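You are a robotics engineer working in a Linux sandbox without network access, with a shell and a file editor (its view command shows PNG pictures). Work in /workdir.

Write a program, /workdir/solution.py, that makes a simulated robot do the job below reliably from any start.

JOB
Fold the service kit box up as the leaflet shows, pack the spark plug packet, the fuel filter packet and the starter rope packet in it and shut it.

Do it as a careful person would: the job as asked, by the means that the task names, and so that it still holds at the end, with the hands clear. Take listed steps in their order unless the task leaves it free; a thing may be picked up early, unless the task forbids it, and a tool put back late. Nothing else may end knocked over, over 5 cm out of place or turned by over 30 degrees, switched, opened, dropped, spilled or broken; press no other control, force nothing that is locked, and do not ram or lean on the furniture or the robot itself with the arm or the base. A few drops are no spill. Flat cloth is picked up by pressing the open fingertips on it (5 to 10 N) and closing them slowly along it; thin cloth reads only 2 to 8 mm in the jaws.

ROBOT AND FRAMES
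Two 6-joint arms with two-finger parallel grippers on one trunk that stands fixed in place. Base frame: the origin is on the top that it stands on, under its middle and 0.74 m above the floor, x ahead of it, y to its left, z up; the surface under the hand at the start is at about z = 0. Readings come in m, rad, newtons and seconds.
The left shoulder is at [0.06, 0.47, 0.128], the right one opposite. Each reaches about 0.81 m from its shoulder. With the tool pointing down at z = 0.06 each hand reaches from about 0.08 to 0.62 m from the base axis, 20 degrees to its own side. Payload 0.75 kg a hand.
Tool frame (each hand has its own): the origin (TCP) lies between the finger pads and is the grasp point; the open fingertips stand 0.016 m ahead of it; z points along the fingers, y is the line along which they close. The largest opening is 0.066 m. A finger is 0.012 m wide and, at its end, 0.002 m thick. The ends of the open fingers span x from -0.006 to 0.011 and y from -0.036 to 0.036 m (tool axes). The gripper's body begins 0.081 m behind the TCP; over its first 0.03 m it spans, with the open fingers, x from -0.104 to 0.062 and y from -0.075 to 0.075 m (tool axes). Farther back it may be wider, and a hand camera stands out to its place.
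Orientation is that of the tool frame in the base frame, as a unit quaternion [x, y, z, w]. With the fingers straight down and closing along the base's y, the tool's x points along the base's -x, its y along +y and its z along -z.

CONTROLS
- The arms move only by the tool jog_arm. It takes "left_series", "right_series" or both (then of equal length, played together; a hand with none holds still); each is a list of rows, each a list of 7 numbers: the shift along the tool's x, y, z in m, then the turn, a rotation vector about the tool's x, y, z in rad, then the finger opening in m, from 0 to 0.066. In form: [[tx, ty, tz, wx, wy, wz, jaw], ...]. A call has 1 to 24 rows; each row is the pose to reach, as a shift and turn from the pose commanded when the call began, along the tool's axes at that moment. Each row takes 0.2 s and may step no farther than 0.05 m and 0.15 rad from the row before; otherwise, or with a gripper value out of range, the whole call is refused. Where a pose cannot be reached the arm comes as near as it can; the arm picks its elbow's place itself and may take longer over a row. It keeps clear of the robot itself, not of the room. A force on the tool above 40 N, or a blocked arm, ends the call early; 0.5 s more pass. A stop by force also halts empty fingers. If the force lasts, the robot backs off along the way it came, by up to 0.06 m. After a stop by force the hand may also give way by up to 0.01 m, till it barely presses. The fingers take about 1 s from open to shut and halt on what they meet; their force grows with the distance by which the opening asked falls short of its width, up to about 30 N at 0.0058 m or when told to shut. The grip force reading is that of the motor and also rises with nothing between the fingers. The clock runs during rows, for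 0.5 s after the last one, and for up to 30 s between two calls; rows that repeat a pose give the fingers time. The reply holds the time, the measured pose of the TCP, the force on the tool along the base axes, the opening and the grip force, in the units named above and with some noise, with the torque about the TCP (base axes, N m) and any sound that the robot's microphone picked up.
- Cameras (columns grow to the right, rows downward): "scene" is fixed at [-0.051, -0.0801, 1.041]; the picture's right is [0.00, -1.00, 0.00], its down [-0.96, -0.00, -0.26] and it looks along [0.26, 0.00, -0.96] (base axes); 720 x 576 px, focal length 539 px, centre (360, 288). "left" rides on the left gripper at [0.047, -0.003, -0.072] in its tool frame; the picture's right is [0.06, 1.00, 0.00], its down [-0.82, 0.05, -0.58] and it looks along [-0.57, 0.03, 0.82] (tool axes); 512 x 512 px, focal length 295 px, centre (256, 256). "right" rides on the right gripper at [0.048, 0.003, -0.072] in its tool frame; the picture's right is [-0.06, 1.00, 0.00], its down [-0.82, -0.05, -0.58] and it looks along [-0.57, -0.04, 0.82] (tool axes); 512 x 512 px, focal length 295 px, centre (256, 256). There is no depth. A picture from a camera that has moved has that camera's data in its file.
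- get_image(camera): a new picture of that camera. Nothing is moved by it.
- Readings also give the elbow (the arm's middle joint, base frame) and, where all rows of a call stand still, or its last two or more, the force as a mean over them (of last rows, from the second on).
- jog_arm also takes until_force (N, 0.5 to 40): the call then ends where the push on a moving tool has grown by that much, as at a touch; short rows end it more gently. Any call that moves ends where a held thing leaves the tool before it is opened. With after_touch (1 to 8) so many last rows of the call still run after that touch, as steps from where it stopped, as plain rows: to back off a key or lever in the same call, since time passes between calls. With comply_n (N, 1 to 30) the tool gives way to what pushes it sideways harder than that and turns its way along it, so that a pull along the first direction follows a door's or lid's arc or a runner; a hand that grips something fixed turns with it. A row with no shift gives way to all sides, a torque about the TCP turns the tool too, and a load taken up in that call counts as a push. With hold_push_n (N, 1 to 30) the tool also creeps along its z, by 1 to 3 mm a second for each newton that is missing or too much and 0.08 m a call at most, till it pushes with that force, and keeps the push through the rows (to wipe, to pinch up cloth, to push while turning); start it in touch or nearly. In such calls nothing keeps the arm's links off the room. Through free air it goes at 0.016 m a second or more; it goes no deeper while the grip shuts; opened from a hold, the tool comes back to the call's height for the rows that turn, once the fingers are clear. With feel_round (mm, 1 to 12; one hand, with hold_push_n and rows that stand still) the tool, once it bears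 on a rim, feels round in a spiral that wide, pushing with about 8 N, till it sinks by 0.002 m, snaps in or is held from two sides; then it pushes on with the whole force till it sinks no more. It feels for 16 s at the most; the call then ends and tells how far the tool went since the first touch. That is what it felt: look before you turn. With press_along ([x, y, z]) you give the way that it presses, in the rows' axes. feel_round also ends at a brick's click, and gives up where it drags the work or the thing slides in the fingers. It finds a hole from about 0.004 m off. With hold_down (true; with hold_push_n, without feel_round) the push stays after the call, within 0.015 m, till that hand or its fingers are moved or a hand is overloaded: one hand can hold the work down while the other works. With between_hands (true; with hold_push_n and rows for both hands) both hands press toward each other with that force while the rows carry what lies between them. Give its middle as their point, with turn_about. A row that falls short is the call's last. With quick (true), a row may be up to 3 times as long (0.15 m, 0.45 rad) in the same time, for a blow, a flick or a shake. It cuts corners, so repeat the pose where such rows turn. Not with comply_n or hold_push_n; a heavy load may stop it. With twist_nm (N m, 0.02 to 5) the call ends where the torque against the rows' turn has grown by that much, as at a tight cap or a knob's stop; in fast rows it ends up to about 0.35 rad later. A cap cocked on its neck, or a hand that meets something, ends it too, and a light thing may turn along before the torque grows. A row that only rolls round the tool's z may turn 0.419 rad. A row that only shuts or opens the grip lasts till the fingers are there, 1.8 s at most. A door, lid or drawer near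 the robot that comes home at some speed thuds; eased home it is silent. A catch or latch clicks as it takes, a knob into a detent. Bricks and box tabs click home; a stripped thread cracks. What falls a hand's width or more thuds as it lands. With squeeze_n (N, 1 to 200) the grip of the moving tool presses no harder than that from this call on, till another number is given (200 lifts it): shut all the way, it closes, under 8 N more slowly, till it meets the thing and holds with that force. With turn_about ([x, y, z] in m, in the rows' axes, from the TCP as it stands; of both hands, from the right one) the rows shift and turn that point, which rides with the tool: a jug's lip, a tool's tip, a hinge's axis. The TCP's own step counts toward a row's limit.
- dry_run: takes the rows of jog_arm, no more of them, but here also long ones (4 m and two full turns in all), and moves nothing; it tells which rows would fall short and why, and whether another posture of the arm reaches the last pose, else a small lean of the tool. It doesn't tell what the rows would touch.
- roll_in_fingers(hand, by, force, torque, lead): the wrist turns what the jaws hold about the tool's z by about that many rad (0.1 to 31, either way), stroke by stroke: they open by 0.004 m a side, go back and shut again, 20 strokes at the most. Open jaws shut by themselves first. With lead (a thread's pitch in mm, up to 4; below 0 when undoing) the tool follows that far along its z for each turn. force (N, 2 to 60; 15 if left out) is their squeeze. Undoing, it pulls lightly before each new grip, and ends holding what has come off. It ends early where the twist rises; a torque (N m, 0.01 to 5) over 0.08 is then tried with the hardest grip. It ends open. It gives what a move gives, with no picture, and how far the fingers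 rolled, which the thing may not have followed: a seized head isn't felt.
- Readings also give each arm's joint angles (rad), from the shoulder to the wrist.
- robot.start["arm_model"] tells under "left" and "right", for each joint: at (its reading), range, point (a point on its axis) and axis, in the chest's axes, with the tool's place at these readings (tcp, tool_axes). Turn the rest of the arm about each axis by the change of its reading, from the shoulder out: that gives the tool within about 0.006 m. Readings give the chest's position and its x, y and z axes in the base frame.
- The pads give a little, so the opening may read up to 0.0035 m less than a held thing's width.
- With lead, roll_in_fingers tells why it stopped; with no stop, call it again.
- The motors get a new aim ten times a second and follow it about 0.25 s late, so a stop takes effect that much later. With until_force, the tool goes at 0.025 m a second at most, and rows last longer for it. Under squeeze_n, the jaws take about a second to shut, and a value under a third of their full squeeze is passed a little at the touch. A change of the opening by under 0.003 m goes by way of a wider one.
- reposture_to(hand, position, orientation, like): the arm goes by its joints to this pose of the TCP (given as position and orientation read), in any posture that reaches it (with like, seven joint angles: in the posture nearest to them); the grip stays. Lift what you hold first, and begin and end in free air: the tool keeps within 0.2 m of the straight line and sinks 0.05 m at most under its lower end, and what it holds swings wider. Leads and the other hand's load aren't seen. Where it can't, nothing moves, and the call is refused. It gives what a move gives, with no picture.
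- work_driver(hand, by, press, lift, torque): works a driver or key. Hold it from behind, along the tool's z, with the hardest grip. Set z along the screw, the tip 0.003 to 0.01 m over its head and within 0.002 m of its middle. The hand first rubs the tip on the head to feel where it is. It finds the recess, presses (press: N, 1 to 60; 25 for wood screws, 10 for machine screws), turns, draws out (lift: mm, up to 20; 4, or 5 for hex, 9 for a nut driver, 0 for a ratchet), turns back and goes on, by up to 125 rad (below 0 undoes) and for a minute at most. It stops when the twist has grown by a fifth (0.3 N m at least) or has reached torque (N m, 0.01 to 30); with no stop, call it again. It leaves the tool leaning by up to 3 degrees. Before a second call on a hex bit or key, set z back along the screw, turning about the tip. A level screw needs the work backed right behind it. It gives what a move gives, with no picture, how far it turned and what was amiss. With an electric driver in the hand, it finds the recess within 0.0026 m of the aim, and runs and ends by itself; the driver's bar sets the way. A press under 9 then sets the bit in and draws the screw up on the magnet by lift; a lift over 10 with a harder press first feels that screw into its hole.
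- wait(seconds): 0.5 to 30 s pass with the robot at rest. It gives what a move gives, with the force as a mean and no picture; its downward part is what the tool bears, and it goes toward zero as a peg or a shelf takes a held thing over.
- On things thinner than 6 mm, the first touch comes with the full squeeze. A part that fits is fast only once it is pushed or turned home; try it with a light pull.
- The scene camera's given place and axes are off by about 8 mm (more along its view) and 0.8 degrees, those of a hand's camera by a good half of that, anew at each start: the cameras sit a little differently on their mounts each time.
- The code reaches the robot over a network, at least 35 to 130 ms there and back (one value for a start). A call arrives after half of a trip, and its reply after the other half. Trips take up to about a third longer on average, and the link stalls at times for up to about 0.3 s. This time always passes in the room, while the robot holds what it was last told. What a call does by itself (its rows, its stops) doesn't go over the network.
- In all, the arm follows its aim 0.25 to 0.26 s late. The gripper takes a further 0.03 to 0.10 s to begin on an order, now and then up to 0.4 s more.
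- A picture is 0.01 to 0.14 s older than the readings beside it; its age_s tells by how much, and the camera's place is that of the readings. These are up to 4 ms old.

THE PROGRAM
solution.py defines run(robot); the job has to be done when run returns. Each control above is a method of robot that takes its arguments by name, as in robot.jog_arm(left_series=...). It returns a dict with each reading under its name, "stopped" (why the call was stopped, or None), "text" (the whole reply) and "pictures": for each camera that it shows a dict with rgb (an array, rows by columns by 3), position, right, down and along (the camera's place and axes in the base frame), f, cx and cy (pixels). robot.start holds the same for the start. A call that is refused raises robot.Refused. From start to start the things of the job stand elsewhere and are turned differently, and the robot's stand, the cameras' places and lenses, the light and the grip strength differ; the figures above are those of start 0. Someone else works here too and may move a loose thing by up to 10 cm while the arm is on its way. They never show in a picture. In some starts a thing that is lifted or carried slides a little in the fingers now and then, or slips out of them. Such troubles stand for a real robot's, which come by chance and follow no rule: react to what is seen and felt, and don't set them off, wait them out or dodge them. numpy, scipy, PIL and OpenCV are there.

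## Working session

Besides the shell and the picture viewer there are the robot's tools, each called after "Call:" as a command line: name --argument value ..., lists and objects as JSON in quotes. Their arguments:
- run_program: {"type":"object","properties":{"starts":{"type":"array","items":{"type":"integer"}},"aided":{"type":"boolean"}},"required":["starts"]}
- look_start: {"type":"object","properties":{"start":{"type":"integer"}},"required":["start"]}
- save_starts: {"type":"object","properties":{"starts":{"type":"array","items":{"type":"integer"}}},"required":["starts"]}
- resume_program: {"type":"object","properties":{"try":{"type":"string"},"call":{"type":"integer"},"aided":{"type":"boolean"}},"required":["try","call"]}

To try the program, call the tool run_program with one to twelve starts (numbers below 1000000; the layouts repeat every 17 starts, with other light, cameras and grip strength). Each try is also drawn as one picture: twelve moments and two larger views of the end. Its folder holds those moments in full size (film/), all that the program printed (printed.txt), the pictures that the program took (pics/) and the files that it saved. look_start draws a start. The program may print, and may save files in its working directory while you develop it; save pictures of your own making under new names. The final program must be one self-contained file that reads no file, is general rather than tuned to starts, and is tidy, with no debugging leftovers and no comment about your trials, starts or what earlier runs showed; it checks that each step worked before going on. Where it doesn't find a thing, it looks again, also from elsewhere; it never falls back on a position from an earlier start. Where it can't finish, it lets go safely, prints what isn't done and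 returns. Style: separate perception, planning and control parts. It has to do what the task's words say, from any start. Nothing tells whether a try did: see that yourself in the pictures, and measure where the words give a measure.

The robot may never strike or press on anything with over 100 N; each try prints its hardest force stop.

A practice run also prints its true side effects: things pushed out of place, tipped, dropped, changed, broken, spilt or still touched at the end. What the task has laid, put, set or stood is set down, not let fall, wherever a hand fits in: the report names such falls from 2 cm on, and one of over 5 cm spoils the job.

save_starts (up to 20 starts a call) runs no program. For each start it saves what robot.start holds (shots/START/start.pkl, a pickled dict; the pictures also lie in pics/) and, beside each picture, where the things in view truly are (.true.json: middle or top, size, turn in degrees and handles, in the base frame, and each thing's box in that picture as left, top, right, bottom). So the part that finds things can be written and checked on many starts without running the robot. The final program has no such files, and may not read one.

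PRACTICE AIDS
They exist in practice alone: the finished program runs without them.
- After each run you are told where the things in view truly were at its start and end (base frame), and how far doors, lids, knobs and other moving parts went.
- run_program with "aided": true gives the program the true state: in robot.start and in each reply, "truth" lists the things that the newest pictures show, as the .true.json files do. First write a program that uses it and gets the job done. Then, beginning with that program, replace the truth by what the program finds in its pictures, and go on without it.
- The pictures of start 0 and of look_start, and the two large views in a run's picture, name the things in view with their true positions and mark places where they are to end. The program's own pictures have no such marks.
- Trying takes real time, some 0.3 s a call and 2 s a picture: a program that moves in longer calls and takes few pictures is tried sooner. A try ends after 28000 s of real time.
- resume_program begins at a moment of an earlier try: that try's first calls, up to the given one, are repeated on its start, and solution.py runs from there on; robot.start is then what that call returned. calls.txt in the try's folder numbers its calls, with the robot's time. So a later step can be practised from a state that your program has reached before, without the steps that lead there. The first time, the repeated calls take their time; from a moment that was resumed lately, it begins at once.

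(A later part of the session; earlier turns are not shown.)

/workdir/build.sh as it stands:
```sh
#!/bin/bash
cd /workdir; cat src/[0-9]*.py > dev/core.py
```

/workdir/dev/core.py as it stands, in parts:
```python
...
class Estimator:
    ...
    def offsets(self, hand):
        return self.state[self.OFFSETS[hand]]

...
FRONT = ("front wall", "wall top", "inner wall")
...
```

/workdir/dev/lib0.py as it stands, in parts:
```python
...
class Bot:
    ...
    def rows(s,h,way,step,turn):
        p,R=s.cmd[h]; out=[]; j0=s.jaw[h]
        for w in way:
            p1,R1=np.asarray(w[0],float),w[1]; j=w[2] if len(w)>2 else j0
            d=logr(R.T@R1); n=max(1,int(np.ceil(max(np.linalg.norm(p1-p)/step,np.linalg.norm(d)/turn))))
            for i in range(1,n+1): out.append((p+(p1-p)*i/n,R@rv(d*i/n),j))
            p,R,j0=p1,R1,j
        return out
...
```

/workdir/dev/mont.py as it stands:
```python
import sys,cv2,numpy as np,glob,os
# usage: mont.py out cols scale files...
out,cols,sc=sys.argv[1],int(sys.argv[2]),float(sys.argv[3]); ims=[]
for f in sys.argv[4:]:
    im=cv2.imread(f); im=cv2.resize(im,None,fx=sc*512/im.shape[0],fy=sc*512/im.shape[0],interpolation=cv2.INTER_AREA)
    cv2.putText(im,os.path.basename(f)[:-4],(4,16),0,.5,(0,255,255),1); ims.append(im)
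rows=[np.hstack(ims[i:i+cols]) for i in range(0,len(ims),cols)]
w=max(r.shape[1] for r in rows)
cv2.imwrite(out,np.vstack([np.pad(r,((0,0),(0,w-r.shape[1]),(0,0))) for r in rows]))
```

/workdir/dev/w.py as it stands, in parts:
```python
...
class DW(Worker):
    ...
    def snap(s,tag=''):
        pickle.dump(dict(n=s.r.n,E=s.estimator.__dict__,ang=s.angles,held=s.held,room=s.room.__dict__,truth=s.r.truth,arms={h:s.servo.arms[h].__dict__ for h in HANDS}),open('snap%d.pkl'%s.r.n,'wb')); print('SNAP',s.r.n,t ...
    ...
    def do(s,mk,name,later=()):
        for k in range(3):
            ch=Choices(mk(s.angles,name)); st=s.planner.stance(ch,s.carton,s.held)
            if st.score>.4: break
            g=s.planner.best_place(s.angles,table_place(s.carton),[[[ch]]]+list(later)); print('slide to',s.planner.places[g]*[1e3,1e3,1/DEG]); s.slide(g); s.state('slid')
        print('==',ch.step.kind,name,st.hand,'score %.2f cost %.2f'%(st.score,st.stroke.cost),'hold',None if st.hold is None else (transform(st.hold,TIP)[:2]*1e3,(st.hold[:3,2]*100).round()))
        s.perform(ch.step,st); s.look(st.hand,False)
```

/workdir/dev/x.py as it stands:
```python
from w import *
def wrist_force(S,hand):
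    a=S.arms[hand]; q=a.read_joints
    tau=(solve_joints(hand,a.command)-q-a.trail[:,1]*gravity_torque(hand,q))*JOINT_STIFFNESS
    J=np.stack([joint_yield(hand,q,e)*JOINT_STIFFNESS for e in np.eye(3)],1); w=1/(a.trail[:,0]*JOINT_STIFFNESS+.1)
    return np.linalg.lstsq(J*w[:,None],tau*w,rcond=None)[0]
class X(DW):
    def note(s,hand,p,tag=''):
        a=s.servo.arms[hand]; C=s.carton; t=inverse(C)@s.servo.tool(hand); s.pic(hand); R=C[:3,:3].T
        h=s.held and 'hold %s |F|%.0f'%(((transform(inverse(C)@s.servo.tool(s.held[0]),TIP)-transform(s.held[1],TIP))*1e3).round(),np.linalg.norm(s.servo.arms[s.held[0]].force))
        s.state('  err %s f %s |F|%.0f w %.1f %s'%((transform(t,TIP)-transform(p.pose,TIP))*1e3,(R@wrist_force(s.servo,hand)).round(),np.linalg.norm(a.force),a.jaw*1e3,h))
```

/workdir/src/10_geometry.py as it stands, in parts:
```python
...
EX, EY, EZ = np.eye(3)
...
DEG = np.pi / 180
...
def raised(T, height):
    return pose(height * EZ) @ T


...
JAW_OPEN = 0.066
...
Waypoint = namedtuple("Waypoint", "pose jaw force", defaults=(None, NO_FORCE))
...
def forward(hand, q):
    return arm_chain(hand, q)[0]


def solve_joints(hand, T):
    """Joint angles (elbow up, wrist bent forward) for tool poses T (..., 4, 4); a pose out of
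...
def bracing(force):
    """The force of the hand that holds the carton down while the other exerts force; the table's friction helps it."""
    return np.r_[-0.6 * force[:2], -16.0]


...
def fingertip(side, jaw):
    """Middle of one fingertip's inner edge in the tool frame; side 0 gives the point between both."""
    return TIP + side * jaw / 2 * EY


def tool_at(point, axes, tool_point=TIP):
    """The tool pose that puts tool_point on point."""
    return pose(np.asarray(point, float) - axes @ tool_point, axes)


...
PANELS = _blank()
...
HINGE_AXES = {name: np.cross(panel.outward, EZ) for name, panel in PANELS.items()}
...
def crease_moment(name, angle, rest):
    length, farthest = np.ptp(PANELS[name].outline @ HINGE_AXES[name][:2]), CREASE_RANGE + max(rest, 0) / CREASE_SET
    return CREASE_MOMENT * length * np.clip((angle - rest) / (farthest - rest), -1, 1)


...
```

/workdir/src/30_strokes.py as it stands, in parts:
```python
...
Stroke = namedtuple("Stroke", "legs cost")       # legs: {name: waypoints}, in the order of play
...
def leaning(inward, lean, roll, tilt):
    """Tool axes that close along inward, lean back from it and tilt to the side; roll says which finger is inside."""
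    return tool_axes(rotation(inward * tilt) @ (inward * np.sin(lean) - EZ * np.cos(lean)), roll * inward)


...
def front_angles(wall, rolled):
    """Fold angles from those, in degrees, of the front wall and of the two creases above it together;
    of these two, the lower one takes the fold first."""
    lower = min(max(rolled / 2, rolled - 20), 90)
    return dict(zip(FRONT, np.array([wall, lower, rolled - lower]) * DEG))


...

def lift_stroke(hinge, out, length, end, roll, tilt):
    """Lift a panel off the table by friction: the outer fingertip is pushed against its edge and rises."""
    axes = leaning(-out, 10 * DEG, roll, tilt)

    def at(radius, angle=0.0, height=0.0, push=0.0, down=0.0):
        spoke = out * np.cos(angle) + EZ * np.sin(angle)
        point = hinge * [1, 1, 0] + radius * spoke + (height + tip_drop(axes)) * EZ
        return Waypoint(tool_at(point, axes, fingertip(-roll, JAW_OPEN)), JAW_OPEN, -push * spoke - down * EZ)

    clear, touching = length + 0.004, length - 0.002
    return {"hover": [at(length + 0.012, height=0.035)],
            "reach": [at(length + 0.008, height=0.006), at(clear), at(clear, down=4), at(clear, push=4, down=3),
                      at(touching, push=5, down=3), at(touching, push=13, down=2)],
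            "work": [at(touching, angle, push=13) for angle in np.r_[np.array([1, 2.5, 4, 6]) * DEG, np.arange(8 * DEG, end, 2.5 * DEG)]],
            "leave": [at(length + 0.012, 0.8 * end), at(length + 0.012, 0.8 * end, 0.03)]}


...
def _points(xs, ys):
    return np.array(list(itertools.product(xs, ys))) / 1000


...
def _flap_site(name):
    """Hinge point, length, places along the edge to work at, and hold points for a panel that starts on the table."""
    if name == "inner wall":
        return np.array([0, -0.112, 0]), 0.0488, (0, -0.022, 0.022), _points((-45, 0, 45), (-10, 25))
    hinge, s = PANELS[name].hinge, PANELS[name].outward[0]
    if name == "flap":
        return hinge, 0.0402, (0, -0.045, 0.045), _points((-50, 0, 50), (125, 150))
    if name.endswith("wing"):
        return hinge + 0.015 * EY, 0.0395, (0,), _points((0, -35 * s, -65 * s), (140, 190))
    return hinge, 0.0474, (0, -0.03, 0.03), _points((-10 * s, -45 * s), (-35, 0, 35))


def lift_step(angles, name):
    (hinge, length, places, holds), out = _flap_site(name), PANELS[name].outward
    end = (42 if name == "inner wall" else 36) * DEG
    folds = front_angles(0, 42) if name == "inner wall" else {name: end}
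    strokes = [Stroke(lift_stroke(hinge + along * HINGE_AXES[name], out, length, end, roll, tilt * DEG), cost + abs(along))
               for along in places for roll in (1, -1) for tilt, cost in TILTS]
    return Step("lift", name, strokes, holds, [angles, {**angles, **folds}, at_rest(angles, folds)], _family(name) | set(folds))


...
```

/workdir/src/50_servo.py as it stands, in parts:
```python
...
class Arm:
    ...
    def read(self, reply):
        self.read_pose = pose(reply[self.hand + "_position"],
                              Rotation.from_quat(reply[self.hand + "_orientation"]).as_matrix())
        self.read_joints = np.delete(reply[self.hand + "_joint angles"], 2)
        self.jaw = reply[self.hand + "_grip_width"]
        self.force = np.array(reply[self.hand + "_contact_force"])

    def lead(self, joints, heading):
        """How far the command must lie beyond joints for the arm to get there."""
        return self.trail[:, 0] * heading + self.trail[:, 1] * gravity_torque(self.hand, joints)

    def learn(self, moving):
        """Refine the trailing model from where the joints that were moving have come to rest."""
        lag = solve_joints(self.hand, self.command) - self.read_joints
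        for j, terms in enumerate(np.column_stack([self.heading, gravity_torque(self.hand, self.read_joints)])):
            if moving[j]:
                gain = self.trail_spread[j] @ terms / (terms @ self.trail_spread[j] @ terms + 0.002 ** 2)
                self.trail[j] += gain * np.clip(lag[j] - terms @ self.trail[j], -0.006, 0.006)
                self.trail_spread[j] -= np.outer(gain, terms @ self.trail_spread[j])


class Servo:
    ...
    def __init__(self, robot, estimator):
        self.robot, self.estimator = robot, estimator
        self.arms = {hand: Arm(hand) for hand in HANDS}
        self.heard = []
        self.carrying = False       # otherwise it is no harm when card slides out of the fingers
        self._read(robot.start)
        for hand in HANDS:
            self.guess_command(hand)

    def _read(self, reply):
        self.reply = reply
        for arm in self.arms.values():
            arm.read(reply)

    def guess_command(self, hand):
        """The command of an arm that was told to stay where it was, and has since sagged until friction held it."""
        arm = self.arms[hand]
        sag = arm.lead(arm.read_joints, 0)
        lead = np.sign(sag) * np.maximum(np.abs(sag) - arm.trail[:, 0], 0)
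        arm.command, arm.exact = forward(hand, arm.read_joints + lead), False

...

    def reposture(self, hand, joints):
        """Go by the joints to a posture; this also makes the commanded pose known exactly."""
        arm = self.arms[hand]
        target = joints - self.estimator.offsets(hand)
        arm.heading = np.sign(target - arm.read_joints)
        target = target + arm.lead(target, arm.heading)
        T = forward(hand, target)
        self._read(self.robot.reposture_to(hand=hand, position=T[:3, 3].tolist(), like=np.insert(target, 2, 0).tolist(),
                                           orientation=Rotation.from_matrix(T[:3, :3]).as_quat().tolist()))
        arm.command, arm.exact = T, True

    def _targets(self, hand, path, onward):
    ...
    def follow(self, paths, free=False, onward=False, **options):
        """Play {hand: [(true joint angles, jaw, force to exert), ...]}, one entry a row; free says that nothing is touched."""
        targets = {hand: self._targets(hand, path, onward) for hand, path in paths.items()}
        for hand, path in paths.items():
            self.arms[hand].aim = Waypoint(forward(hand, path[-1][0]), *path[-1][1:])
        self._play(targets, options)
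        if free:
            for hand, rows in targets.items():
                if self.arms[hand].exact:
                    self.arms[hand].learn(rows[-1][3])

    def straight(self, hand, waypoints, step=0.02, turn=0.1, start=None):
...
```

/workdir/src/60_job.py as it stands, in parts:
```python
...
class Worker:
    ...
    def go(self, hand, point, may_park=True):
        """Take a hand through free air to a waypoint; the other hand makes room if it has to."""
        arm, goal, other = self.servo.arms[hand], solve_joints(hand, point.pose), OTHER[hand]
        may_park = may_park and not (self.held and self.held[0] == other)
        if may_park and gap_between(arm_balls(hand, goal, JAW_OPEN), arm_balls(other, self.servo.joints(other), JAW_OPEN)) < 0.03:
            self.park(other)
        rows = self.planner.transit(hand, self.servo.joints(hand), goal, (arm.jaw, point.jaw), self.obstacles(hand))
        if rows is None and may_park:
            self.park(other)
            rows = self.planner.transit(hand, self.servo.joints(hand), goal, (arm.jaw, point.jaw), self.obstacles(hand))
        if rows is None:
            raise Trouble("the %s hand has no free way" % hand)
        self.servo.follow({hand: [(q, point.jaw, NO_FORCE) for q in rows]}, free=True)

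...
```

Call:
resume_program --try "047_start4" --call 271 --aided true

```text
start 4: the program ran to its end; ended at 665 s after 85 calls; force stops 0; side effects: kit box lid is still touched; picture: runs/048_start4/film.png
truly, at the start (base frame, m): service kit box middle [0.214, -0.144, 0.002], turned -38.0 degrees; spark plug packet middle [0.087, 0.098, 0.01], turned 172.0 degrees; service kit box inside top [0.215, -0.143, 0.003], turned -38.0 degrees; fuel filter packet middle [0.237, 0.162, 0.01], turned 120.0 degrees; starter rope packet middle [0.677, 0.152, 0.009], turned 20.0 degrees; service kit box right back ear middle [0.36, -0.153, 0.002], turned to 0.0 degrees (shut 90.0, open 0.0); service kit box right side middle [0.308, -0.219, 0.002], turned to 0.0 degrees (shut 90.0, open 0.0); box leaflet middle [0.549, -0.132, 0.133], turned -105.0 degrees; service kit box right lid wing middle [0.404, -0.081, 0.002], turned to 0.0 degrees (shut 90.0, open 0.0); service kit box lid flap middle [0.363, 0.044, 0.002], turned to 0.0 degrees (shut 90.0, open 0.0); service kit box right front ear middle [0.253, -0.287, 0.002], turned to -0.0 degrees (shut 90.0, open 0.0); service kit box back wall middle [0.267, -0.077, 0.002], turned to -0.0 degrees (shut 90.0, open 0.0); service kit box left lid wing middle [0.232, 0.055, 0.002], turned to 0.0 degrees (shut 90.0, open 0.0); service kit box lid middle [0.316, -0.015, 0.002], turned to -0.0 degrees (shut 90.0, open 0.0); service kit box front wall middle [0.16, -0.211, 0.002], turned to -0.0 degrees (shut 90.0, open 0.0); service kit box wall top middle [0.144, -0.232, 0.002], turned to -0.0 degrees (shut 90.0, open 0.0)
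truly, at the end (base frame, m): service kit box middle [0.139, -0.142, 0.002], turned -52.0 degrees; spark plug packet middle [0.087, 0.098, 0.01], turned 172.0 degrees; service kit box inside top [0.141, -0.141, 0.003], turned -52.0 degrees; fuel filter packet middle [0.237, 0.162, 0.01], turned 120.0 degrees; starter rope packet middle [0.677, 0.152, 0.009], turned 20.0 degrees; service kit box right lid wing middle [0.339, -0.126, 0.002], turned to 0.4 degrees (shut 90.0, open 0.0); service kit box right back ear middle [0.236, -0.159, 0.025], turned to 72.5 degrees (shut 90.0, open 0.0); service kit box lid middle [0.27, -0.041, 0.002], turned to 0.1 degrees (shut 90.0, open 0.0); service kit box back wall middle [0.207, -0.09, 0.002], turned to -0.1 degrees (shut 90.0, open 0.0); service kit box lid flap middle [0.33, 0.005, 0.002], turned to 0.2 degrees (shut 90.0, open 0.0); service kit box left lid wing middle [0.206, 0.047, 0.002], turned to 0.4 degrees (shut 90.0, open 0.0); service kit box right side middle [0.199, -0.219, 0.025], turned to 89.1 degrees (shut 90.0, open 0.0); service kit box left back ear middle [0.145, -0.049, 0.025], turned to 83.8 degrees (shut 90.0, open 0.0); service kit box left side middle [0.08, -0.066, 0.025], turned to 89.2 degrees (shut 90.0, open 0.0); service kit box inner wall middle [0.096, -0.176, 0.026], turned to 90.0 degrees (shut 90.0, open 0.0); service kit box wall top middle [0.093, -0.178, 0.049], turned to 89.1 degrees (shut 90.0, open 0.0)
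truly, parts that move: service kit box right back ear turns from 90 (shut) to 0 (open) degrees: 0 at the start, 0 to 74.7 on the way, 72.5 at the end; service kit box right side turns from 90 (shut) to 0 (open) degrees: 0 at the start, 0 to 90 on the way, 89.1 at the end; service kit box right lid wing turns from 90 (shut) to 0 (open) degrees: 0 at the start, 0 to 0.5 on the way, 0.4 at the end; service kit box lid flap turns from 90 (shut) to 0 (open) degrees: 0 at the start, 0 to 0.2 on the way, 0.2 at the end; service kit box right front ear turns from 90 (shut) to 0 (open) degrees: -0 at the start, -0 to 89.6 on the way, 89.6 at the end; service kit box back wall turns from 90 (shut) to 0 (open) degrees: -0 at the start, -0.1 to 1.7 on the way, -0.1 at the end; service kit box left lid wing turns from 90 (shut) to 0 (open) degrees: 0 at the start, 0 to 0.4 on the way, 0.4 at the end; service kit box lid turns from 90 (shut) to 0 (open) degrees: -0 at the start, -0.1 to 0.1 on the way, 0.1 at the end
24.9  -2.    8.5] f [ -1.   2. -10.] |F|11 w 65.9 hold [-2.  2.  0.] |F|18 box [0.139, -0.131, 0.002] -60.0 0 RS=89 IW=90 LS=89 LBE=84
299   err [-19.6  -5.2   1.2] f [ 2. -1. -5.] |F|7 w 65.9 hold [-1.  2.  0.] |F|17 box [0.14, -0.132, 0.002] -60.0 0 RS=89 IW=90 LS=89 LBE=84
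301 look box [0.139, -0.13, 0.002] -60.0 0 RS=89 IW=90 LS=89 LBE=84
== fold right wing right score 1.04 cost 0.00 hold (array([-35., 140.]), array([ 26., -26., -93.]))
306   err [-2.9 -3.1  2.4] f [ -2.   2. -11.] |F|6 w 30.9 hold [-3.  2.  0.] |F|13 box [0.139, -0.129, 0.002] -60.0 0 RS=89 IW=90 LS=89 LBE=84
308 look box [0.139, -0.129, 0.002] -60.0 0 RS=89 IW=90 LS=89 LBE=84
SNAP 308 
== lift flap left score 0.85 cost 0.15 hold (array([ 50., 125.]), array([   0.,    0., -100.]))
   refit None
321   err [-2.7 -8.3  0.9] f [ -1. -10.  -6.] |F|12 w 66.1 hold [-1. -2.  1.] |F|22 box [0.142, -0.143, 0.002] -53.0 0 RBE=72 RS=89 RFE=90 FW=89 WT=89 IW=90 LBE=84
323   err [ -4.9 -22.5  -2.4] f [-2.  0. -6.] |F|7 w 66.1 hold [-1.  3.  1.] |F|13 box [0.145, -0.144, 0.002] -52.0 0 RBE=72 RS=89 RFE=90 WT=89 IW=90 LS=89 LBE=84
   refit (105, np.float64(0.6862745098039216))
325 look box [0.143, -0.146, 0.002] -52.0 0 RBE=72 RS=89 RFE=90 WT=89 IW=90 LS=89 LBE=84
== fold flap left score 1.05 cost 0.04 hold (array([ 50., 125.]), array([   0.,    0., -100.]))
330   err [-4.1 -4.7 -3.5] f [ 0. -0. -7.] |F|6 w 30.7 hold [-1.  0.  1.] |F|16 box [0.144, -0.145, 0.002] -52.0 0 RBE=72 RS=89 RFE=90 WT=89 IW=90 LS=89 LBE=84
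   refit None
332 look box [0.144, -0.145, 0.002] -52.0 0 RBE=72 RS=89 RFE=90 WT=89 IW=90 LS=89 LBE=84
SNAP 332 
== lift left wing left score 1.00 cost 0.00 hold (array([ 65., 140.]), array([   0.,    0., -100.]))
   refit None
345   err [18.2  0.4 15.3] f [-1.  1.  3.] |F|7 w 66.0 hold [ 2. -7.  1.] |F|14 box [0.14, -0.143, 0.002] -52.0 0 RBE=72 RS=89 WT=89 IW=90 LFE=90 LS=89 LBE=84
347   err [12.3  2.5 11.2] f [-0. -0. -4.] |F|5 w 66.0 hold [ 1. -8.  0.] |F|15 box [0.139, -0.142, 0.002] -52.0 0 RBE=72 RS=89 RFE=90 WT=89 IW=90 LS=89 LBE=84
   refit None
349 look box [0.139, -0.142, 0.002] -52.0 0 RBE=72 RS=89 FW=89 WT=89 IW=90 LS=89 LBE=84
== fold left wing left score 0.92 cost 0.10 hold (array([ 65., 140.]), array([   0.,    0., -100.]))
354   err [-0.7  1.3  0.7] f [ 1.  0. -8.] |F|14 w 30.9 hold [-0. -4.  0.] |F|11 box [0.139, -0.142, 0.002] -52.0 0 RBE=72 RS=89 IW=90 LS=89 LBE=84
   refit None
356 look box [0.139, -0.142, 0.002] -52.0 0 RBE=72 RS=89 WT=89 IW=90 LS=89 LBE=84
SNAP 356
```

```bash
cd /workdir && head -22 runs/048_start4/printed.txt; ls runs/048_start4/c*.png | tr '\n' ' '; python3 dev/mont.py v/m.png 4 0.62 $(ls runs/048_start4/c*.png | sed -n '6,21p')
```

```text
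   refit None
273 look box [0.139, -0.131, 0.002] -60.0 0 RBE=74 RS=89 FW=90 WT=77 IW=102 LS=89 LBE=84
276   err [1.4 1.9 0.8] f [ -1.   1. -17.] |F|6 w 0.1 hold [ 0.  1. -1.] |F|17 box [0.139, -0.131, 0.002] -60.0 0 RBE=74 RS=89 FW=90 WT=78 IW=101 LS=89 LBE=84
   [277] heard click, click
278   err [ 2.2  2.  -1.2] f [ -0.  -1. -19.] |F|12 w 0.1 hold [ 0.  1. -1.] |F|15 box [0.139, -0.131, 0.002] -60.0 0 RBE=74 RS=89 FW=90 WT=82 IW=97 LS=89 LBE=84
280   err [ 2.2  1.9 -1.5] f [ -0.  -1. -25.] |F|21 w 0.1 hold [ 0.  1. -1.] |F|17 box [0.139, -0.131, 0.002] -60.0 0 RBE=74 RS=89 FW=89 WT=84 IW=95 LS=89 LBE=84
282   err [ 2.2  1.7 -2.2] f [  1.  -2. -23.] |F|27 w 0.1 hold [ 0.  1. -1.] |F|16 box [0.139, -0.131, 0.002] -60.0 0 RBE=74 RS=89 FW=89 WT=89 IW=90 LS=89 LBE=84
   refit None
284 look box [0.138, -0.131, 0.002] -60.0 0 RBE=73 RS=89 FW=89 WT=89 IW=90 LS=89 LBE=84
SNAP 284 
== lift right wing right score 0.94 cost 0.00 hold (array([-35., 140.]), array([ 26., -26., -93.]))
297   err [-24.9  -2.    8.5] f [ -1.   2. -10.] |F|11 w 65.9 hold [-2.  2.  0.] |F|18 box [0.139, -0.131, 0.002] -60.0 0 RS=89 IW=90 LS=89 LBE=84
299   err [-19.6  -5.2   1.2] f [ 2. -1. -5.] |F|7 w 65.9 hold [-1.  2.  0.] |F|17 box [0.14, -0.132, 0.002] -60.0 0 RS=89 IW=90 LS=89 LBE=84
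301 look box [0.139, -0.13, 0.002] -60.0 0 RS=89 IW=90 LS=89 LBE=84
== fold right wing right score 1.04 cost 0.00 hold (array([-35., 140.]), array([ 26., -26., -93.]))
306   err [-2.9 -3.1  2.4] f [ -2.   2. -11.] |F|6 w 30.9 hold [-3.  2.  0.] |F|13 box [0.139, -0.129, 0.002] -60.0 0 RS=89 IW=90 LS=89 LBE=84
308 look box [0.139, -0.129, 0.002] -60.0 0 RS=89 IW=90 LS=89 LBE=84
SNAP 308 
== lift flap left score 0.85 cost 0.15 hold (array([ 50., 125.]), array([   0.,    0., -100.]))
   refit None
321   err [-2.7 -8.3  0.9] f [ -1. -10.  -6.] |F|12 w 66.1 hold [-1. -2.  1.] |F|22 box [0.142, -0.143, 0.002] -53.0 0 RBE=72 RS=89 RFE=90 FW=89 WT=89 IW=90 LBE=84
323   err [ -4.9 -22.5  -2.4] f [-2.  0. -6.] |F|7 w 66.1 hold [-1.  3.  1.] |F|13 box [0.145, -0.144, 0.002] -52.0 0 RBE=72 RS=89 RFE=90 WT=89 IW=90 LS=89 LBE=84
runs/048_start4/c273_right.png runs/048_start4/c276_right.png runs/048_start4/c278_right.png runs/048_start4/c280_right.png runs/048_start4/c282_right.png runs/048_start4/c284_right.png runs/048_start4/c289_left.png runs/048_start4/c294_right.png runs/048_start4/c297_right.png runs/048_start4/c299_right.png runs/048_start4/c301_right.png runs/048_start4/c303_right.png runs/048_start4/c306_right.png runs/048_start4/c308_right.png runs/048_start4/c313_right.png runs/048_start4/c318_left.png runs/048_start4/c321_left.png runs/048_start4/c323_left.png runs/048_start4/c325_left.png runs/048_start4/c327_left.png runs/048_start4/c330_left.png runs/048_start4/c332_left.png runs/048_start4/c337_right.png runs/048_start4/c342_left.png runs/048_start4/c345_left.png runs/048_start4/c347_left.png runs/048_start4/c349_left.png runs/048_start4/c351_left.png runs/048_start4/c354_left.png runs/048_start4/c356_left.png 
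```

View /workdir/v/m.png

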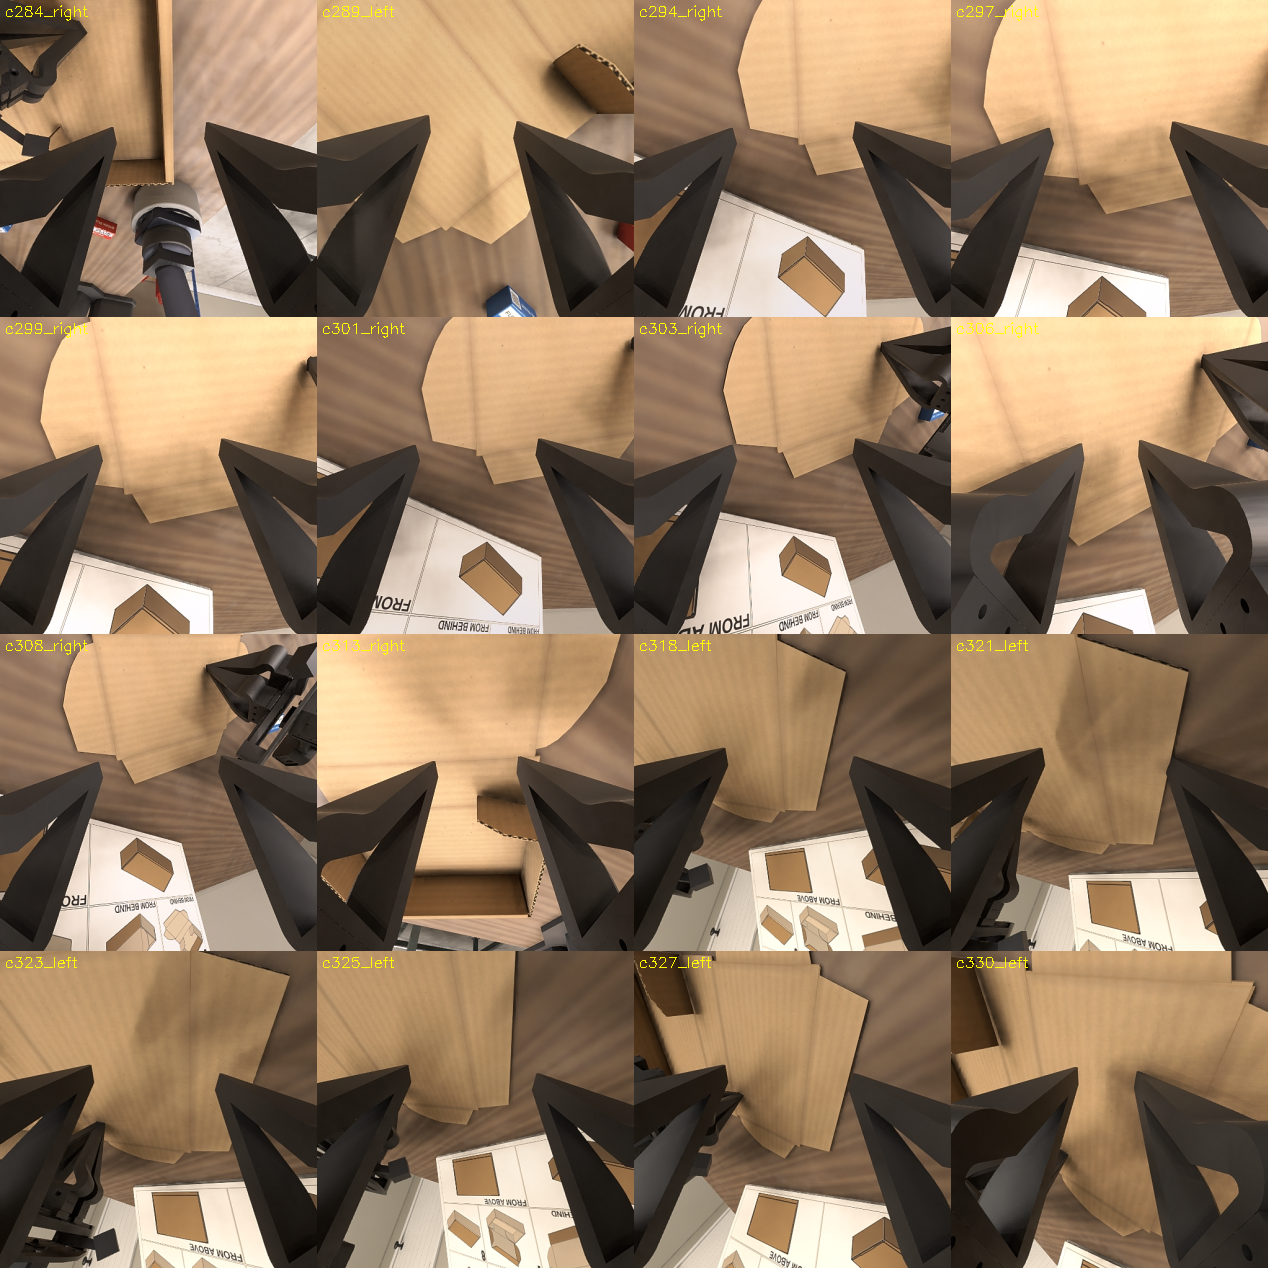

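```bash
cd /workdir
python3 - <<'E'
p='src/50_servo.py'; s=open(p).read()
s=s.replace('''        self.reply = reply
        for arm''','''        self.reply = reply
        self.clicks += str(reply.get("heard")).count("click")
        for arm''')
s=s.replace('''        self.heard = []
''','''        self.clicks = 0
''')
s=s.replace('''    def reposture(self, hand, joints):
        """Go by the joints to a posture; this also makes the commanded pose known exactly."""
        arm = self.arms[hand]
        target = joints - self.estimator.offsets(hand)
        arm.heading = np.sign(target - arm.read_joints)
        target = target + arm.lead(target, arm.heading)
        T = forward(hand, target)
        self._read(self.robot.reposture_to(hand=hand, position=T[:3, 3].tolist(), like=np.insert(target, 2, 0).tolist(),
                                           orientation=Rotation.from_matrix(T[:3, :3]).as_quat().tolist()))
        arm.command, arm.exact = T, True
''','''    def synchronise(self, hand):
        """Rows count from the commanded pose, which a stop leaves unknown; naming a pose outright, in free air, mends that."""
        arm = self.arms[hand]
        if arm.exact:
            return
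        self.guess_command(hand)
        T = raised(arm.command, 0.004)
        try:
            self._read(self.robot.reposture_to(hand=hand, position=T[:3, 3].tolist(), like=np.insert(arm.read_joints, 2, 0).tolist(),
                                               orientation=Rotation.from_matrix(T[:3, :3]).as_quat().tolist()))
            arm.command, arm.exact = T, True
        except self.robot.Refused:
            pass
''')
s=s.replace('''                if self.arms[hand].exact:
                    self.arms[hand].learn(rows[-1][3])
''','''                self.arms[hand].learn(rows[-1][3])
''')
s=s.replace('''        """Refine the trailing model from where the joints that were moving have come to rest."""
        lag = solve_joints(self.hand, self.command) - self.read_joints
''','''        """Refine the trailing model, or else the guess at the command, from where the joints that were moving have come to rest."""
        lag = solve_joints(self.hand, self.command) - self.read_joints
        if not self.exact:
            self.command = forward(self.hand, self.read_joints + np.where(moving, self.lead(self.read_joints, self.heading), lag))
            return
''')
open(p,'w').write(s)
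p='src/60_job.py'; s=open(p).read()
s=s.replace('''        may_park = may_park and not (self.held and self.held[0] == other)
''','''        self.servo.synchronise(hand)
        may_park = may_park and not (self.held and self.held[0] == other)
''')
open(p,'w').write(s)
E
./build.sh; cat > solution.py <<'E'
import sys; sys.path.insert(0,'/workdir/dev')
from x import *
def run(robot):
    d=X(robot,('048_start4',284)); s=d
    for name in ('right wing','flap','left wing'):
        d.do(lift_step,name); d.snap(); d.do(fold_step,name); d.snap()
E
```

```text
(no output)
```

Call:
resume_program --try "048_start4" --call 284 --aided true

```text
start 4: the program ran to its end; ended at 662 s after 74 calls; force stops 0; side effects: kit box lid is still touched; picture: runs/049_start4/film.png
truly, at the start (base frame, m): service kit box middle [0.214, -0.144, 0.002], turned -38.0 degrees; spark plug packet middle [0.087, 0.098, 0.01], turned 172.0 degrees; service kit box inside top [0.215, -0.143, 0.003], turned -38.0 degrees; fuel filter packet middle [0.237, 0.162, 0.01], turned 120.0 degrees; starter rope packet middle [0.677, 0.152, 0.009], turned 20.0 degrees; service kit box right back ear middle [0.36, -0.153, 0.002], turned to 0.0 degrees (shut 90.0, open 0.0); service kit box right side middle [0.308, -0.219, 0.002], turned to 0.0 degrees (shut 90.0, open 0.0); box leaflet middle [0.549, -0.132, 0.133], turned -105.0 degrees; service kit box right lid wing middle [0.404, -0.081, 0.002], turned to 0.0 degrees (shut 90.0, open 0.0); service kit box lid flap middle [0.363, 0.044, 0.002], turned to 0.0 degrees (shut 90.0, open 0.0); service kit box right front ear middle [0.253, -0.287, 0.002], turned to -0.0 degrees (shut 90.0, open 0.0); service kit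 box back wall middle [0.267, -0.077, 0.002], turned to -0.0 degrees (shut 90.0, open 0.0); service kit box left lid wing middle [0.232, 0.055, 0.002], turned to 0.0 degrees (shut 90.0, open 0.0); service kit box lid middle [0.316, -0.015, 0.002], turned to -0.0 degrees (shut 90.0, open 0.0); service kit box front wall middle [0.16, -0.211, 0.002], turned to -0.0 degrees (shut 90.0, open 0.0); service kit box wall top middle [0.144, -0.232, 0.002], turned to -0.0 degrees (shut 90.0, open 0.0)
truly, at the end (base frame, m): service kit box middle [0.144, -0.151, 0.002], turned -55.0 degrees; spark plug packet middle [0.087, 0.098, 0.01], turned 172.0 degrees; service kit box inside top [0.145, -0.15, 0.003], turned -55.0 degrees; fuel filter packet middle [0.237, 0.162, 0.01], turned 120.0 degrees; starter rope packet middle [0.677, 0.152, 0.009], turned 20.0 degrees; service kit box right lid wing middle [0.343, -0.141, 0.011], turned to 32.2 degrees (shut 90.0, open 0.0); service kit box lid middle [0.279, -0.055, 0.001], turned to 0.0 degrees (shut 90.0, open 0.0); service kit box lid flap middle [0.34, -0.012, 0.002], turned to 0.3 degrees (shut 90.0, open 0.0); service kit box left lid wing middle [0.22, 0.033, 0.012], turned to 36.8 degrees (shut 90.0, open 0.0); service kit box right back ear middle [0.239, -0.171, 0.025], turned to 72.5 degrees (shut 90.0, open 0.0); service kit box back wall middle [0.213, -0.101, 0.002], turned to -0.1 degrees (shut 90.0, open 0.0); service kit box left back ear middle [0.153, -0.058, 0.025], turned to 83.9 degrees (shut 90.0, open 0.0); service kit box right side middle [0.2, -0.23, 0.025], turned to 89.1 degrees (shut 90.0, open 0.0); service kit box left side middle [0.088, -0.072, 0.025], turned to 89.2 degrees (shut 90.0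, open 0.0); box leaflet middle [0.549, -0.132, 0.133], turned -105.0 degrees; service kit box inner wall middle [0.099, -0.182, 0.026], turned to 90.0 degrees (shut 90.0, open 0.0)
truly, parts that move: service kit box right back ear turns from 90 (shut) to 0 (open) degrees: 0 at the start, 0 to 73.7 on the way, 72.5 at the end; service kit box right side turns from 90 (shut) to 0 (open) degrees: 0 at the start, 0 to 89.2 on the way, 89.1 at the end; service kit box right lid wing turns from 90 (shut) to 0 (open) degrees: 0 at the start, 0 to 32.3 on the way, 32.2 at the end; service kit box lid flap turns from 90 (shut) to 0 (open) degrees: 0 at the start, -0.1 to 11.3 on the way, 0.3 at the end; service kit box right front ear turns from 90 (shut) to 0 (open) degrees: -0 at the start, -0 to 89.6 on the way, 89.6 at the end; service kit box back wall turns from 90 (shut) to 0 (open) degrees: -0 at the start, -0.2 to 0.1 on the way, -0.1 at the end; service kit box left lid wing turns from 90 (shut) to 0 (open) degrees: 0 at the start, 0 to 36.8 on the way, 36.8 at the end; service kit box lid turns from 90 (shut) to 0 (open) degrees: -0 at the start, -0.1 to 0.3 on the way, 0 at the end
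] f [-15.   1.  -3.] |F|24 w 66.1 hold [-1.  3.  0.] |F|26 box [0.139, -0.131, 0.002] -59.0 0 RS=89 WT=89 LS=89 LBE=84
301   err [ 5.   0.2 -5.8] f [-12.  -3.  -0.] |F|16 w 66.0 hold [-1.  3.  0.] |F|24 box [0.139, -0.131, 0.002] -59.0 0 RS=89 RLW=25 WT=89 LS=89 LBE=84
303 look box [0.139, -0.13, 0.002] -59.0 0 RS=89 RLW=6 WT=89 LS=89 LBE=84
SNAP 303 
== fold right wing right score 1.04 cost 0.00 hold (array([-35., 140.]), array([ 26., -26., -93.]))
308   err [-1.5 -4.  -4.2] f [-1. -0. -5.] |F|7 w 29.7 hold [-2.  3.  0.] |F|27 box [0.139, -0.129, 0.002] -59.0 0 RS=89 RLW=32 WT=89 LS=89 LBE=84
310 look box [0.139, -0.129, 0.002] -59.0 0 RS=89 RLW=32 WT=89 LS=89 LBE=84
SNAP 310 
== lift flap left score 0.86 cost 0.04 hold (array([ 50., 125.]), array([  0.,  37., -93.]))
   refit None
323   err [-0.7  1.1  0.5] f [ -2. -15. -10.] |F|18 w 66.1 hold [-5.  0.  0.] |F|20 box [0.138, -0.13, 0.002] -59.0 0 RBE=72 RS=89 RLW=32 RFE=90 WT=89 IW=90 LS=89 LBE=84
325   err [ -6.9   0.5 -14.5] f [ -0. -10.   3.] |F|17 w 66.1 hold [-5. -1.  0.] |F|28 box [0.138, -0.138, 0.002] -56.0 0 RBE=72 RS=89 RLW=32 LF=11 RFE=90 WT=89 IW=90 LS=89 LBE=84
327 look box [0.138, -0.138, 0.002] -56.0 0 RBE=72 RS=89 RLW=32 RFE=90 WT=89 IW=90 LS=89 LBE=84
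SNAP 327 
== fold flap left score 0.95 cost 0.04 hold (array([ 50., 125.]), array([  0.,  37., -93.]))
332   err [-6.1 -6.  -4.3] f [  4.  -1. -13.] |F|19 w 29.6 hold [-4.  1.  0.] |F|23 box [0.138, -0.138, 0.002] -56.0 0 RBE=72 RS=89 RLW=32 RFE=90 WT=89 IW=90 LS=89 LBE=84
334 look box [0.138, -0.138, 0.002] -56.0 0 RBE=72 RS=89 RLW=32 RFE=90 WT=89 IW=90 LS=89 LBE=84
SNAP 334 
== lift left wing left score 1.00 cost 0.00 hold (array([ 65., 190.]), array([   0.,    0., -100.]))
347   err [ 2.2 -0.6  0.9] f [ 8.  2. 10.] |F|22 w 66.2 hold [ 2. -0.  0.] |F|24 box [0.141, -0.144, 0.002] -55.0 0 RBE=72 RS=89 RLW=32 WT=89 LS=89 LBE=84
349   err [-1.9 -0.8 -7.8] f [ 4.  2. 12.] |F|20 w 66.2 hold [ 3. -0.  0.] |F|23 box [0.141, -0.144, 0.002] -55.0 0 RBE=72 RS=89 RLW=32 LLW=22 WT=89 LS=89 LBE=84
351 look box [0.141, -0.144, 0.002] -55.0 0 RBE=72 RS=89 RLW=32 LLW=5 WT=89 LS=89 LBE=84
SNAP 351 
== fold left wing left score 1.00 cost 0.10 hold (array([ 65., 190.]), array([   0.,    0., -100.]))
356   err [-2.7  1.5 -3.8] f [ 0.  0. -3.] |F|18 w 29.7 hold [ 4. -2.  0.] |F|23 box [0.144, -0.151, 0.002] -55.0 0 RBE=72 RS=89 RLW=32 LLW=37 WT=89 LS=89 LBE=84
358 look box [0.144, -0.151, 0.002] -55.0 0 RBE=72 RS=89 RLW=32 LLW=37 WT=89 LS=89 LBE=84
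SNAP 358
```

```bash
cd /workdir
python3 dev/mont.py v/m.png 4 0.62 runs/049_start4/c{299,301,305,308}_right.png runs/049_start4/c{347,349,353,356}_left.png
```

```text
(no output)
```

View /workdir/v/m.png

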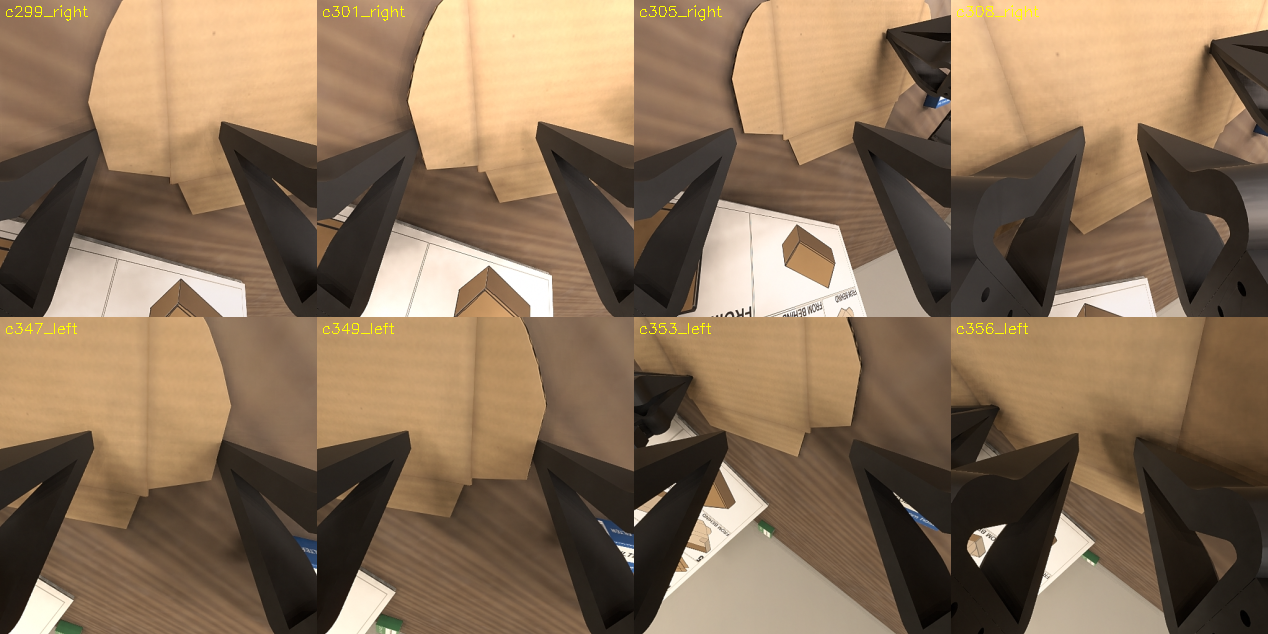

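```bash
cd /workdir && python3 - <<'E'
p='src/30_strokes.py'; s=open(p).read()
s=s.replace('''def lift_stroke(hinge, out, length, end, roll, tilt):
    """Lift a panel off the table by friction: the outer fingertip is pushed against its edge and rises."""
    axes = leaning(-out, 10 * DEG, roll, tilt)
''','''def lift_stroke(name, hinge, length, end, roll, tilt):
    """Lift a panel off the table by friction: the outer fingertip is pushed against its edge and rises."""
    out = PANELS[name].outward
    axes = leaning(-out, 10 * DEG, roll, tilt)
''')
s=s.replace('''        return Waypoint(tool_at(point, axes, fingertip(-roll, JAW_OPEN)), JAW_OPEN, -push * spoke - down * EZ)
''','''        force = np.cross(HINGE_AXES[name], spoke) * crease_moment(name, angle, 0) / length - push * spoke - down * EZ
        return Waypoint(tool_at(point, axes, fingertip(-roll, JAW_OPEN)), JAW_OPEN, force)
''')
s=s.replace('''    (hinge, length, places, holds), out = _flap_site(name), PANELS[name].outward
    end = (42 if name == "inner wall" else 36) * DEG
    folds = front_angles(0, 42) if name == "inner wall" else {name: end}
    strokes = [Stroke(lift_stroke(hinge + along * HINGE_AXES[name], out, length, end, roll, tilt * DEG), cost + abs(along))''','''    hinge, length, places, holds = _flap_site(name)
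    end = (46 if name in ("inner wall", "flap") else 40) * DEG
    folds = front_angles(0, end / DEG) if name == "inner wall" else {name: end}
    holds = np.vstack([holds, holds[-3:] + [0, 0.028]]) if name == "flap" else holds
    strokes = [Stroke(lift_stroke(name, hinge + along * HINGE_AXES[name], length, end, roll, tilt * DEG), cost + abs(along))''')
s=s.replace('''_points((-50, 0, 50), (125, 150))''','''_points((-55, 0, 55), (168,))''')
s=s.replace('''    holds = np.vstack([holds, holds[-3:] + [0, 0.028]]) if name == "flap" else holds
''','''    holds = holds + [0, 0.028] if name == "flap" else holds
''')
open(p,'w').write(s)
p='src/10_geometry.py'; s=open(p).read()
s=s.replace("return np.r_[-0.6 * force[:2], -16.0]","return np.r_[-0.6 * force[:2], -16.0 - 0.6 * max(force[2], 0)]")
open(p,'w').write(s)
E
./build.sh
```

```text
(no output)
```

Call:
resume_program --try "048_start4" --call 284 --aided true

```text
start 4: the program ran to its end; ended at 690 s after 82 calls; force stops 0; side effects: kit box lid is still touched; picture: runs/050_start4/film.png
truly, at the start (base frame, m): service kit box middle [0.214, -0.144, 0.002], turned -38.0 degrees; spark plug packet middle [0.087, 0.098, 0.01], turned 172.0 degrees; service kit box inside top [0.215, -0.143, 0.003], turned -38.0 degrees; fuel filter packet middle [0.237, 0.162, 0.01], turned 120.0 degrees; starter rope packet middle [0.677, 0.152, 0.009], turned 20.0 degrees; service kit box right back ear middle [0.36, -0.153, 0.002], turned to 0.0 degrees (shut 90.0, open 0.0); service kit box right side middle [0.308, -0.219, 0.002], turned to 0.0 degrees (shut 90.0, open 0.0); box leaflet middle [0.549, -0.132, 0.133], turned -105.0 degrees; service kit box right lid wing middle [0.404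, -0.081, 0.002], turned to 0.0 degrees (shut 90.0, open 0.0); service kit box lid flap middle [0.363, 0.044, 0.002], turned to 0.0 degrees (shut 90.0, open 0.0); service kit box right front ear middle [0.253, -0.287, 0.002], turned to -0.0 degrees (shut 90.0, open 0.0); service kit box back wall middle [0.267, -0.077, 0.002], turned to -0.0 degrees (shut 90.0, open 0.0); service kit box left lid wing middle [0.232, 0.055, 0.002], turned to 0.0 degrees (shut 90.0, open 0.0); service kit box lid middle [0.316, -0.015, 0.002], turned to -0.0 degrees (shut 90.0, open 0.0); service kit box front wall middle [0.16, -0.211, 0.002], turned to -0.0 degrees (shut 90.0, open 0.0); service kit box wall top middle [0.144, -0.232, 0.002], turned to -0.0 degrees (shut 90.0, open 0.0)
truly, at the end (base frame, m): service kit box middle [0.146, -0.16, 0.002], turned -53.0 degrees; spark plug packet middle [0.087, 0.098, 0.01], turned 172.0 degrees; service kit box inside top [0.147, -0.159, 0.003], turned -53.0 degrees; fuel filter packet middle [0.237, 0.162, 0.01], turned 120.0 degrees; starter rope packet middle [0.677, 0.152, 0.009], turned 20.0 degrees; service kit box right lid wing middle [0.335, -0.134, 0.019], turned to 91.2 degrees (shut 90.0, open 0.0); service kit box lid middle [0.279, -0.062, 0.001], turned to 0.1 degrees (shut 90.0, open 0.0); service kit box right back ear middle [0.242, -0.179, 0.025], turned to 72.7 degrees (shut 90.0, open 0.0); service kit box back wall middle [0.214, -0.11, 0.002], turned to -0.1 degrees (shut 90.0, open 0.0); service kit box left lid wing middle [0.226, 0.013, 0.019], turned to 91.6 degrees (shut 90.0, open 0.0); service kit box lid flap middle [0.339, -0.017, 0.002], turned to 0.5 degrees (shut 90.0, open 0.0); service kit box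 right side middle [0.204, -0.238, 0.025], turned to 89.1 degrees (shut 90.0, open 0.0); service kit box left back ear middle [0.153, -0.067, 0.025], turned to 83.9 degrees (shut 90.0, open 0.0); service kit box left side middle [0.088, -0.083, 0.025], turned to 89.1 degrees (shut 90.0, open 0.0); service kit box inner wall middle [0.102, -0.193, 0.026], turned to 90.0 degrees (shut 90.0, open 0.0); service kit box wall top middle [0.099, -0.195, 0.049], turned to 89.1 degrees (shut 90.0, open 0.0)
truly, parts that move: service kit box right back ear turns from 90 (shut) to 0 (open) degrees: 0 at the start, 0 to 72.7 on the way, 72.7 at the end; service kit box right side turns from 90 (shut) to 0 (open) degrees: 0 at the start, 0 to 89.2 on the way, 89.1 at the end; service kit box right lid wing turns from 90 (shut) to 0 (open) degrees: 0 at the start, 0 to 172 on the way, 91.2 at the end; service kit box lid flap turns from 90 (shut) to 0 (open) degrees: 0 at the start, 0 to 0.5 on the way, 0.5 at the end; service kit box right front ear turns from 90 (shut) to 0 (open) degrees: -0 at the start, -0 to -0 on the way, -0 at the end; service kit box back wall turns from 90 (shut) to 0 (open) degrees: -0 at the start, -0.1 to 0.1 on the way, -0.1 at the end; service kit box left lid wing turns from 90 (shut) to 0 (open) degrees: 0 at the start, 0 to 172 on the way, 91.6 at the end; service kit box lid turns from 90 (shut) to 0 (open) degrees: -0 at the start, -0.1 to 0.2 on the way, 0.1 at the end
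[ 26., -26., -93.]))
299   err [0.6 0.5 0.2] f [-15.   2.  -6.] |F|20 w 66.1 hold [-2.  2.  0.] |F|29 box [0.139, -0.131, 0.002] -59.0 0 RS=89 LS=89 LBE=84
301   err [-2.6  1.1  5.3] f [-12.  -0.  -4.] |F|15 w 66.0 hold [-2.  2.  0.] |F|26 box [0.14, -0.131, 0.002] -59.0 0 RS=89 RLW=47 LS=89 LBE=84
303 look box [0.14, -0.131, 0.002] -59.0 0 RS=89 RLW=20 LS=89 LBE=84
SNAP 303 
== fold right wing right score 1.04 cost 0.00 hold (array([-35., 140.]), array([ 26., -26., -93.]))
308   err [-2.8 -2.6 -0.4] f [-1.  0. -8.] |F|9 w 29.4 hold [-2.  2.  0.] |F|19 box [0.14, -0.131, 0.002] -59.0 0 RS=89 RLW=172 LS=89 LBE=84
310 look box [0.14, -0.131, 0.002] -59.0 0 RS=89 RLW=91 LS=89 LBE=84
SNAP 310 
== lift flap left score 0.80 cost 0.15 hold (array([ 55., 196.]), array([  0.,  37., -93.]))
322   err [-0.9 -8.2  0.7] f [  0. -11.  -5.] |F|15 w 66.2 hold [ 3. -1. -1.] |F|25 box [0.145, -0.15, 0.002] -54.0 0 RBE=73 RS=89 RLW=91 LS=89 LBE=84
324   err [ -5.9 -32.1  -3.4] f [-1.  0.  3.] |F|8 w 65.5 hold [ 3.  1. -1.] |F|20 box [0.147, -0.154, 0.002] -52.0 0 RBE=73 RS=89 RLW=91 IW=90 LS=89 LBE=84
   refit (68, np.float64(0.4563758389261745))
326 look box [0.147, -0.154, 0.002] -52.0 0 RS=89 RLW=91 LS=89 LBE=84
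SNAP 326 
== fold flap left score 0.88 cost 0.04 hold (array([ 55., 168.]), array([  0.,  37., -93.]))
   refit None
339   err [-7.9 -7.3 -4.4] f [  4.  -1. -10.] |F|21 w 29.4 hold [-5.  2.  0.] |F|20 box [0.146, -0.159, 0.002] -52.0 0 RBE=73 RS=89 RLW=91 IW=90 LS=89 LBE=84
   refit None
341 look box [0.146, -0.159, 0.002] -52.0 0 RBE=73 RS=89 RLW=91 WT=89 IW=90 LS=89 LBE=84
SNAP 341 
== lift left wing left score 1.00 cost 0.00 hold (array([ 65., 140.]), array([   0.,    0., -100.]))
   refit None
354   err [1.8 1.  0.8] f [ 8.  1. 12.] |F|26 w 66.1 hold [-3.  1.  0.] |F|23 box [0.146, -0.16, 0.002] -53.0 0 RBE=73 RS=89 RLW=91 LS=89 LBE=84
356   err [10.2  2.  10.4] f [2. 1. 5.] |F|12 w 66.0 hold [-2.  0.  0.] |F|24 box [0.146, -0.16, 0.002] -53.0 0 RBE=73 RS=89 RLW=91 LLW=55 LS=89 LBE=84
358 look box [0.146, -0.16, 0.002] -53.0 0 RBE=73 RS=89 RLW=91 LLW=24 LS=89 LBE=84
SNAP 358 
== fold left wing left score 1.00 cost 0.10 hold (array([ 65., 140.]), array([   0.,    0., -100.]))
364   err [-0.7  1.  -0.2] f [  3.   0. -12.] |F|19 w 29.9 hold [-5.  1.  0.] |F|23 box [0.146, -0.16, 0.002] -53.0 0 RBE=73 RS=89 RLW=91 LLW=172 IW=90 LS=89 LBE=84
   refit None
366 look box [0.146, -0.16, 0.002] -53.0 0 RBE=73 RS=89 RLW=91 LLW=92 FW=89 WT=89 IW=90 LS=89 LBE=84
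SNAP 366
```

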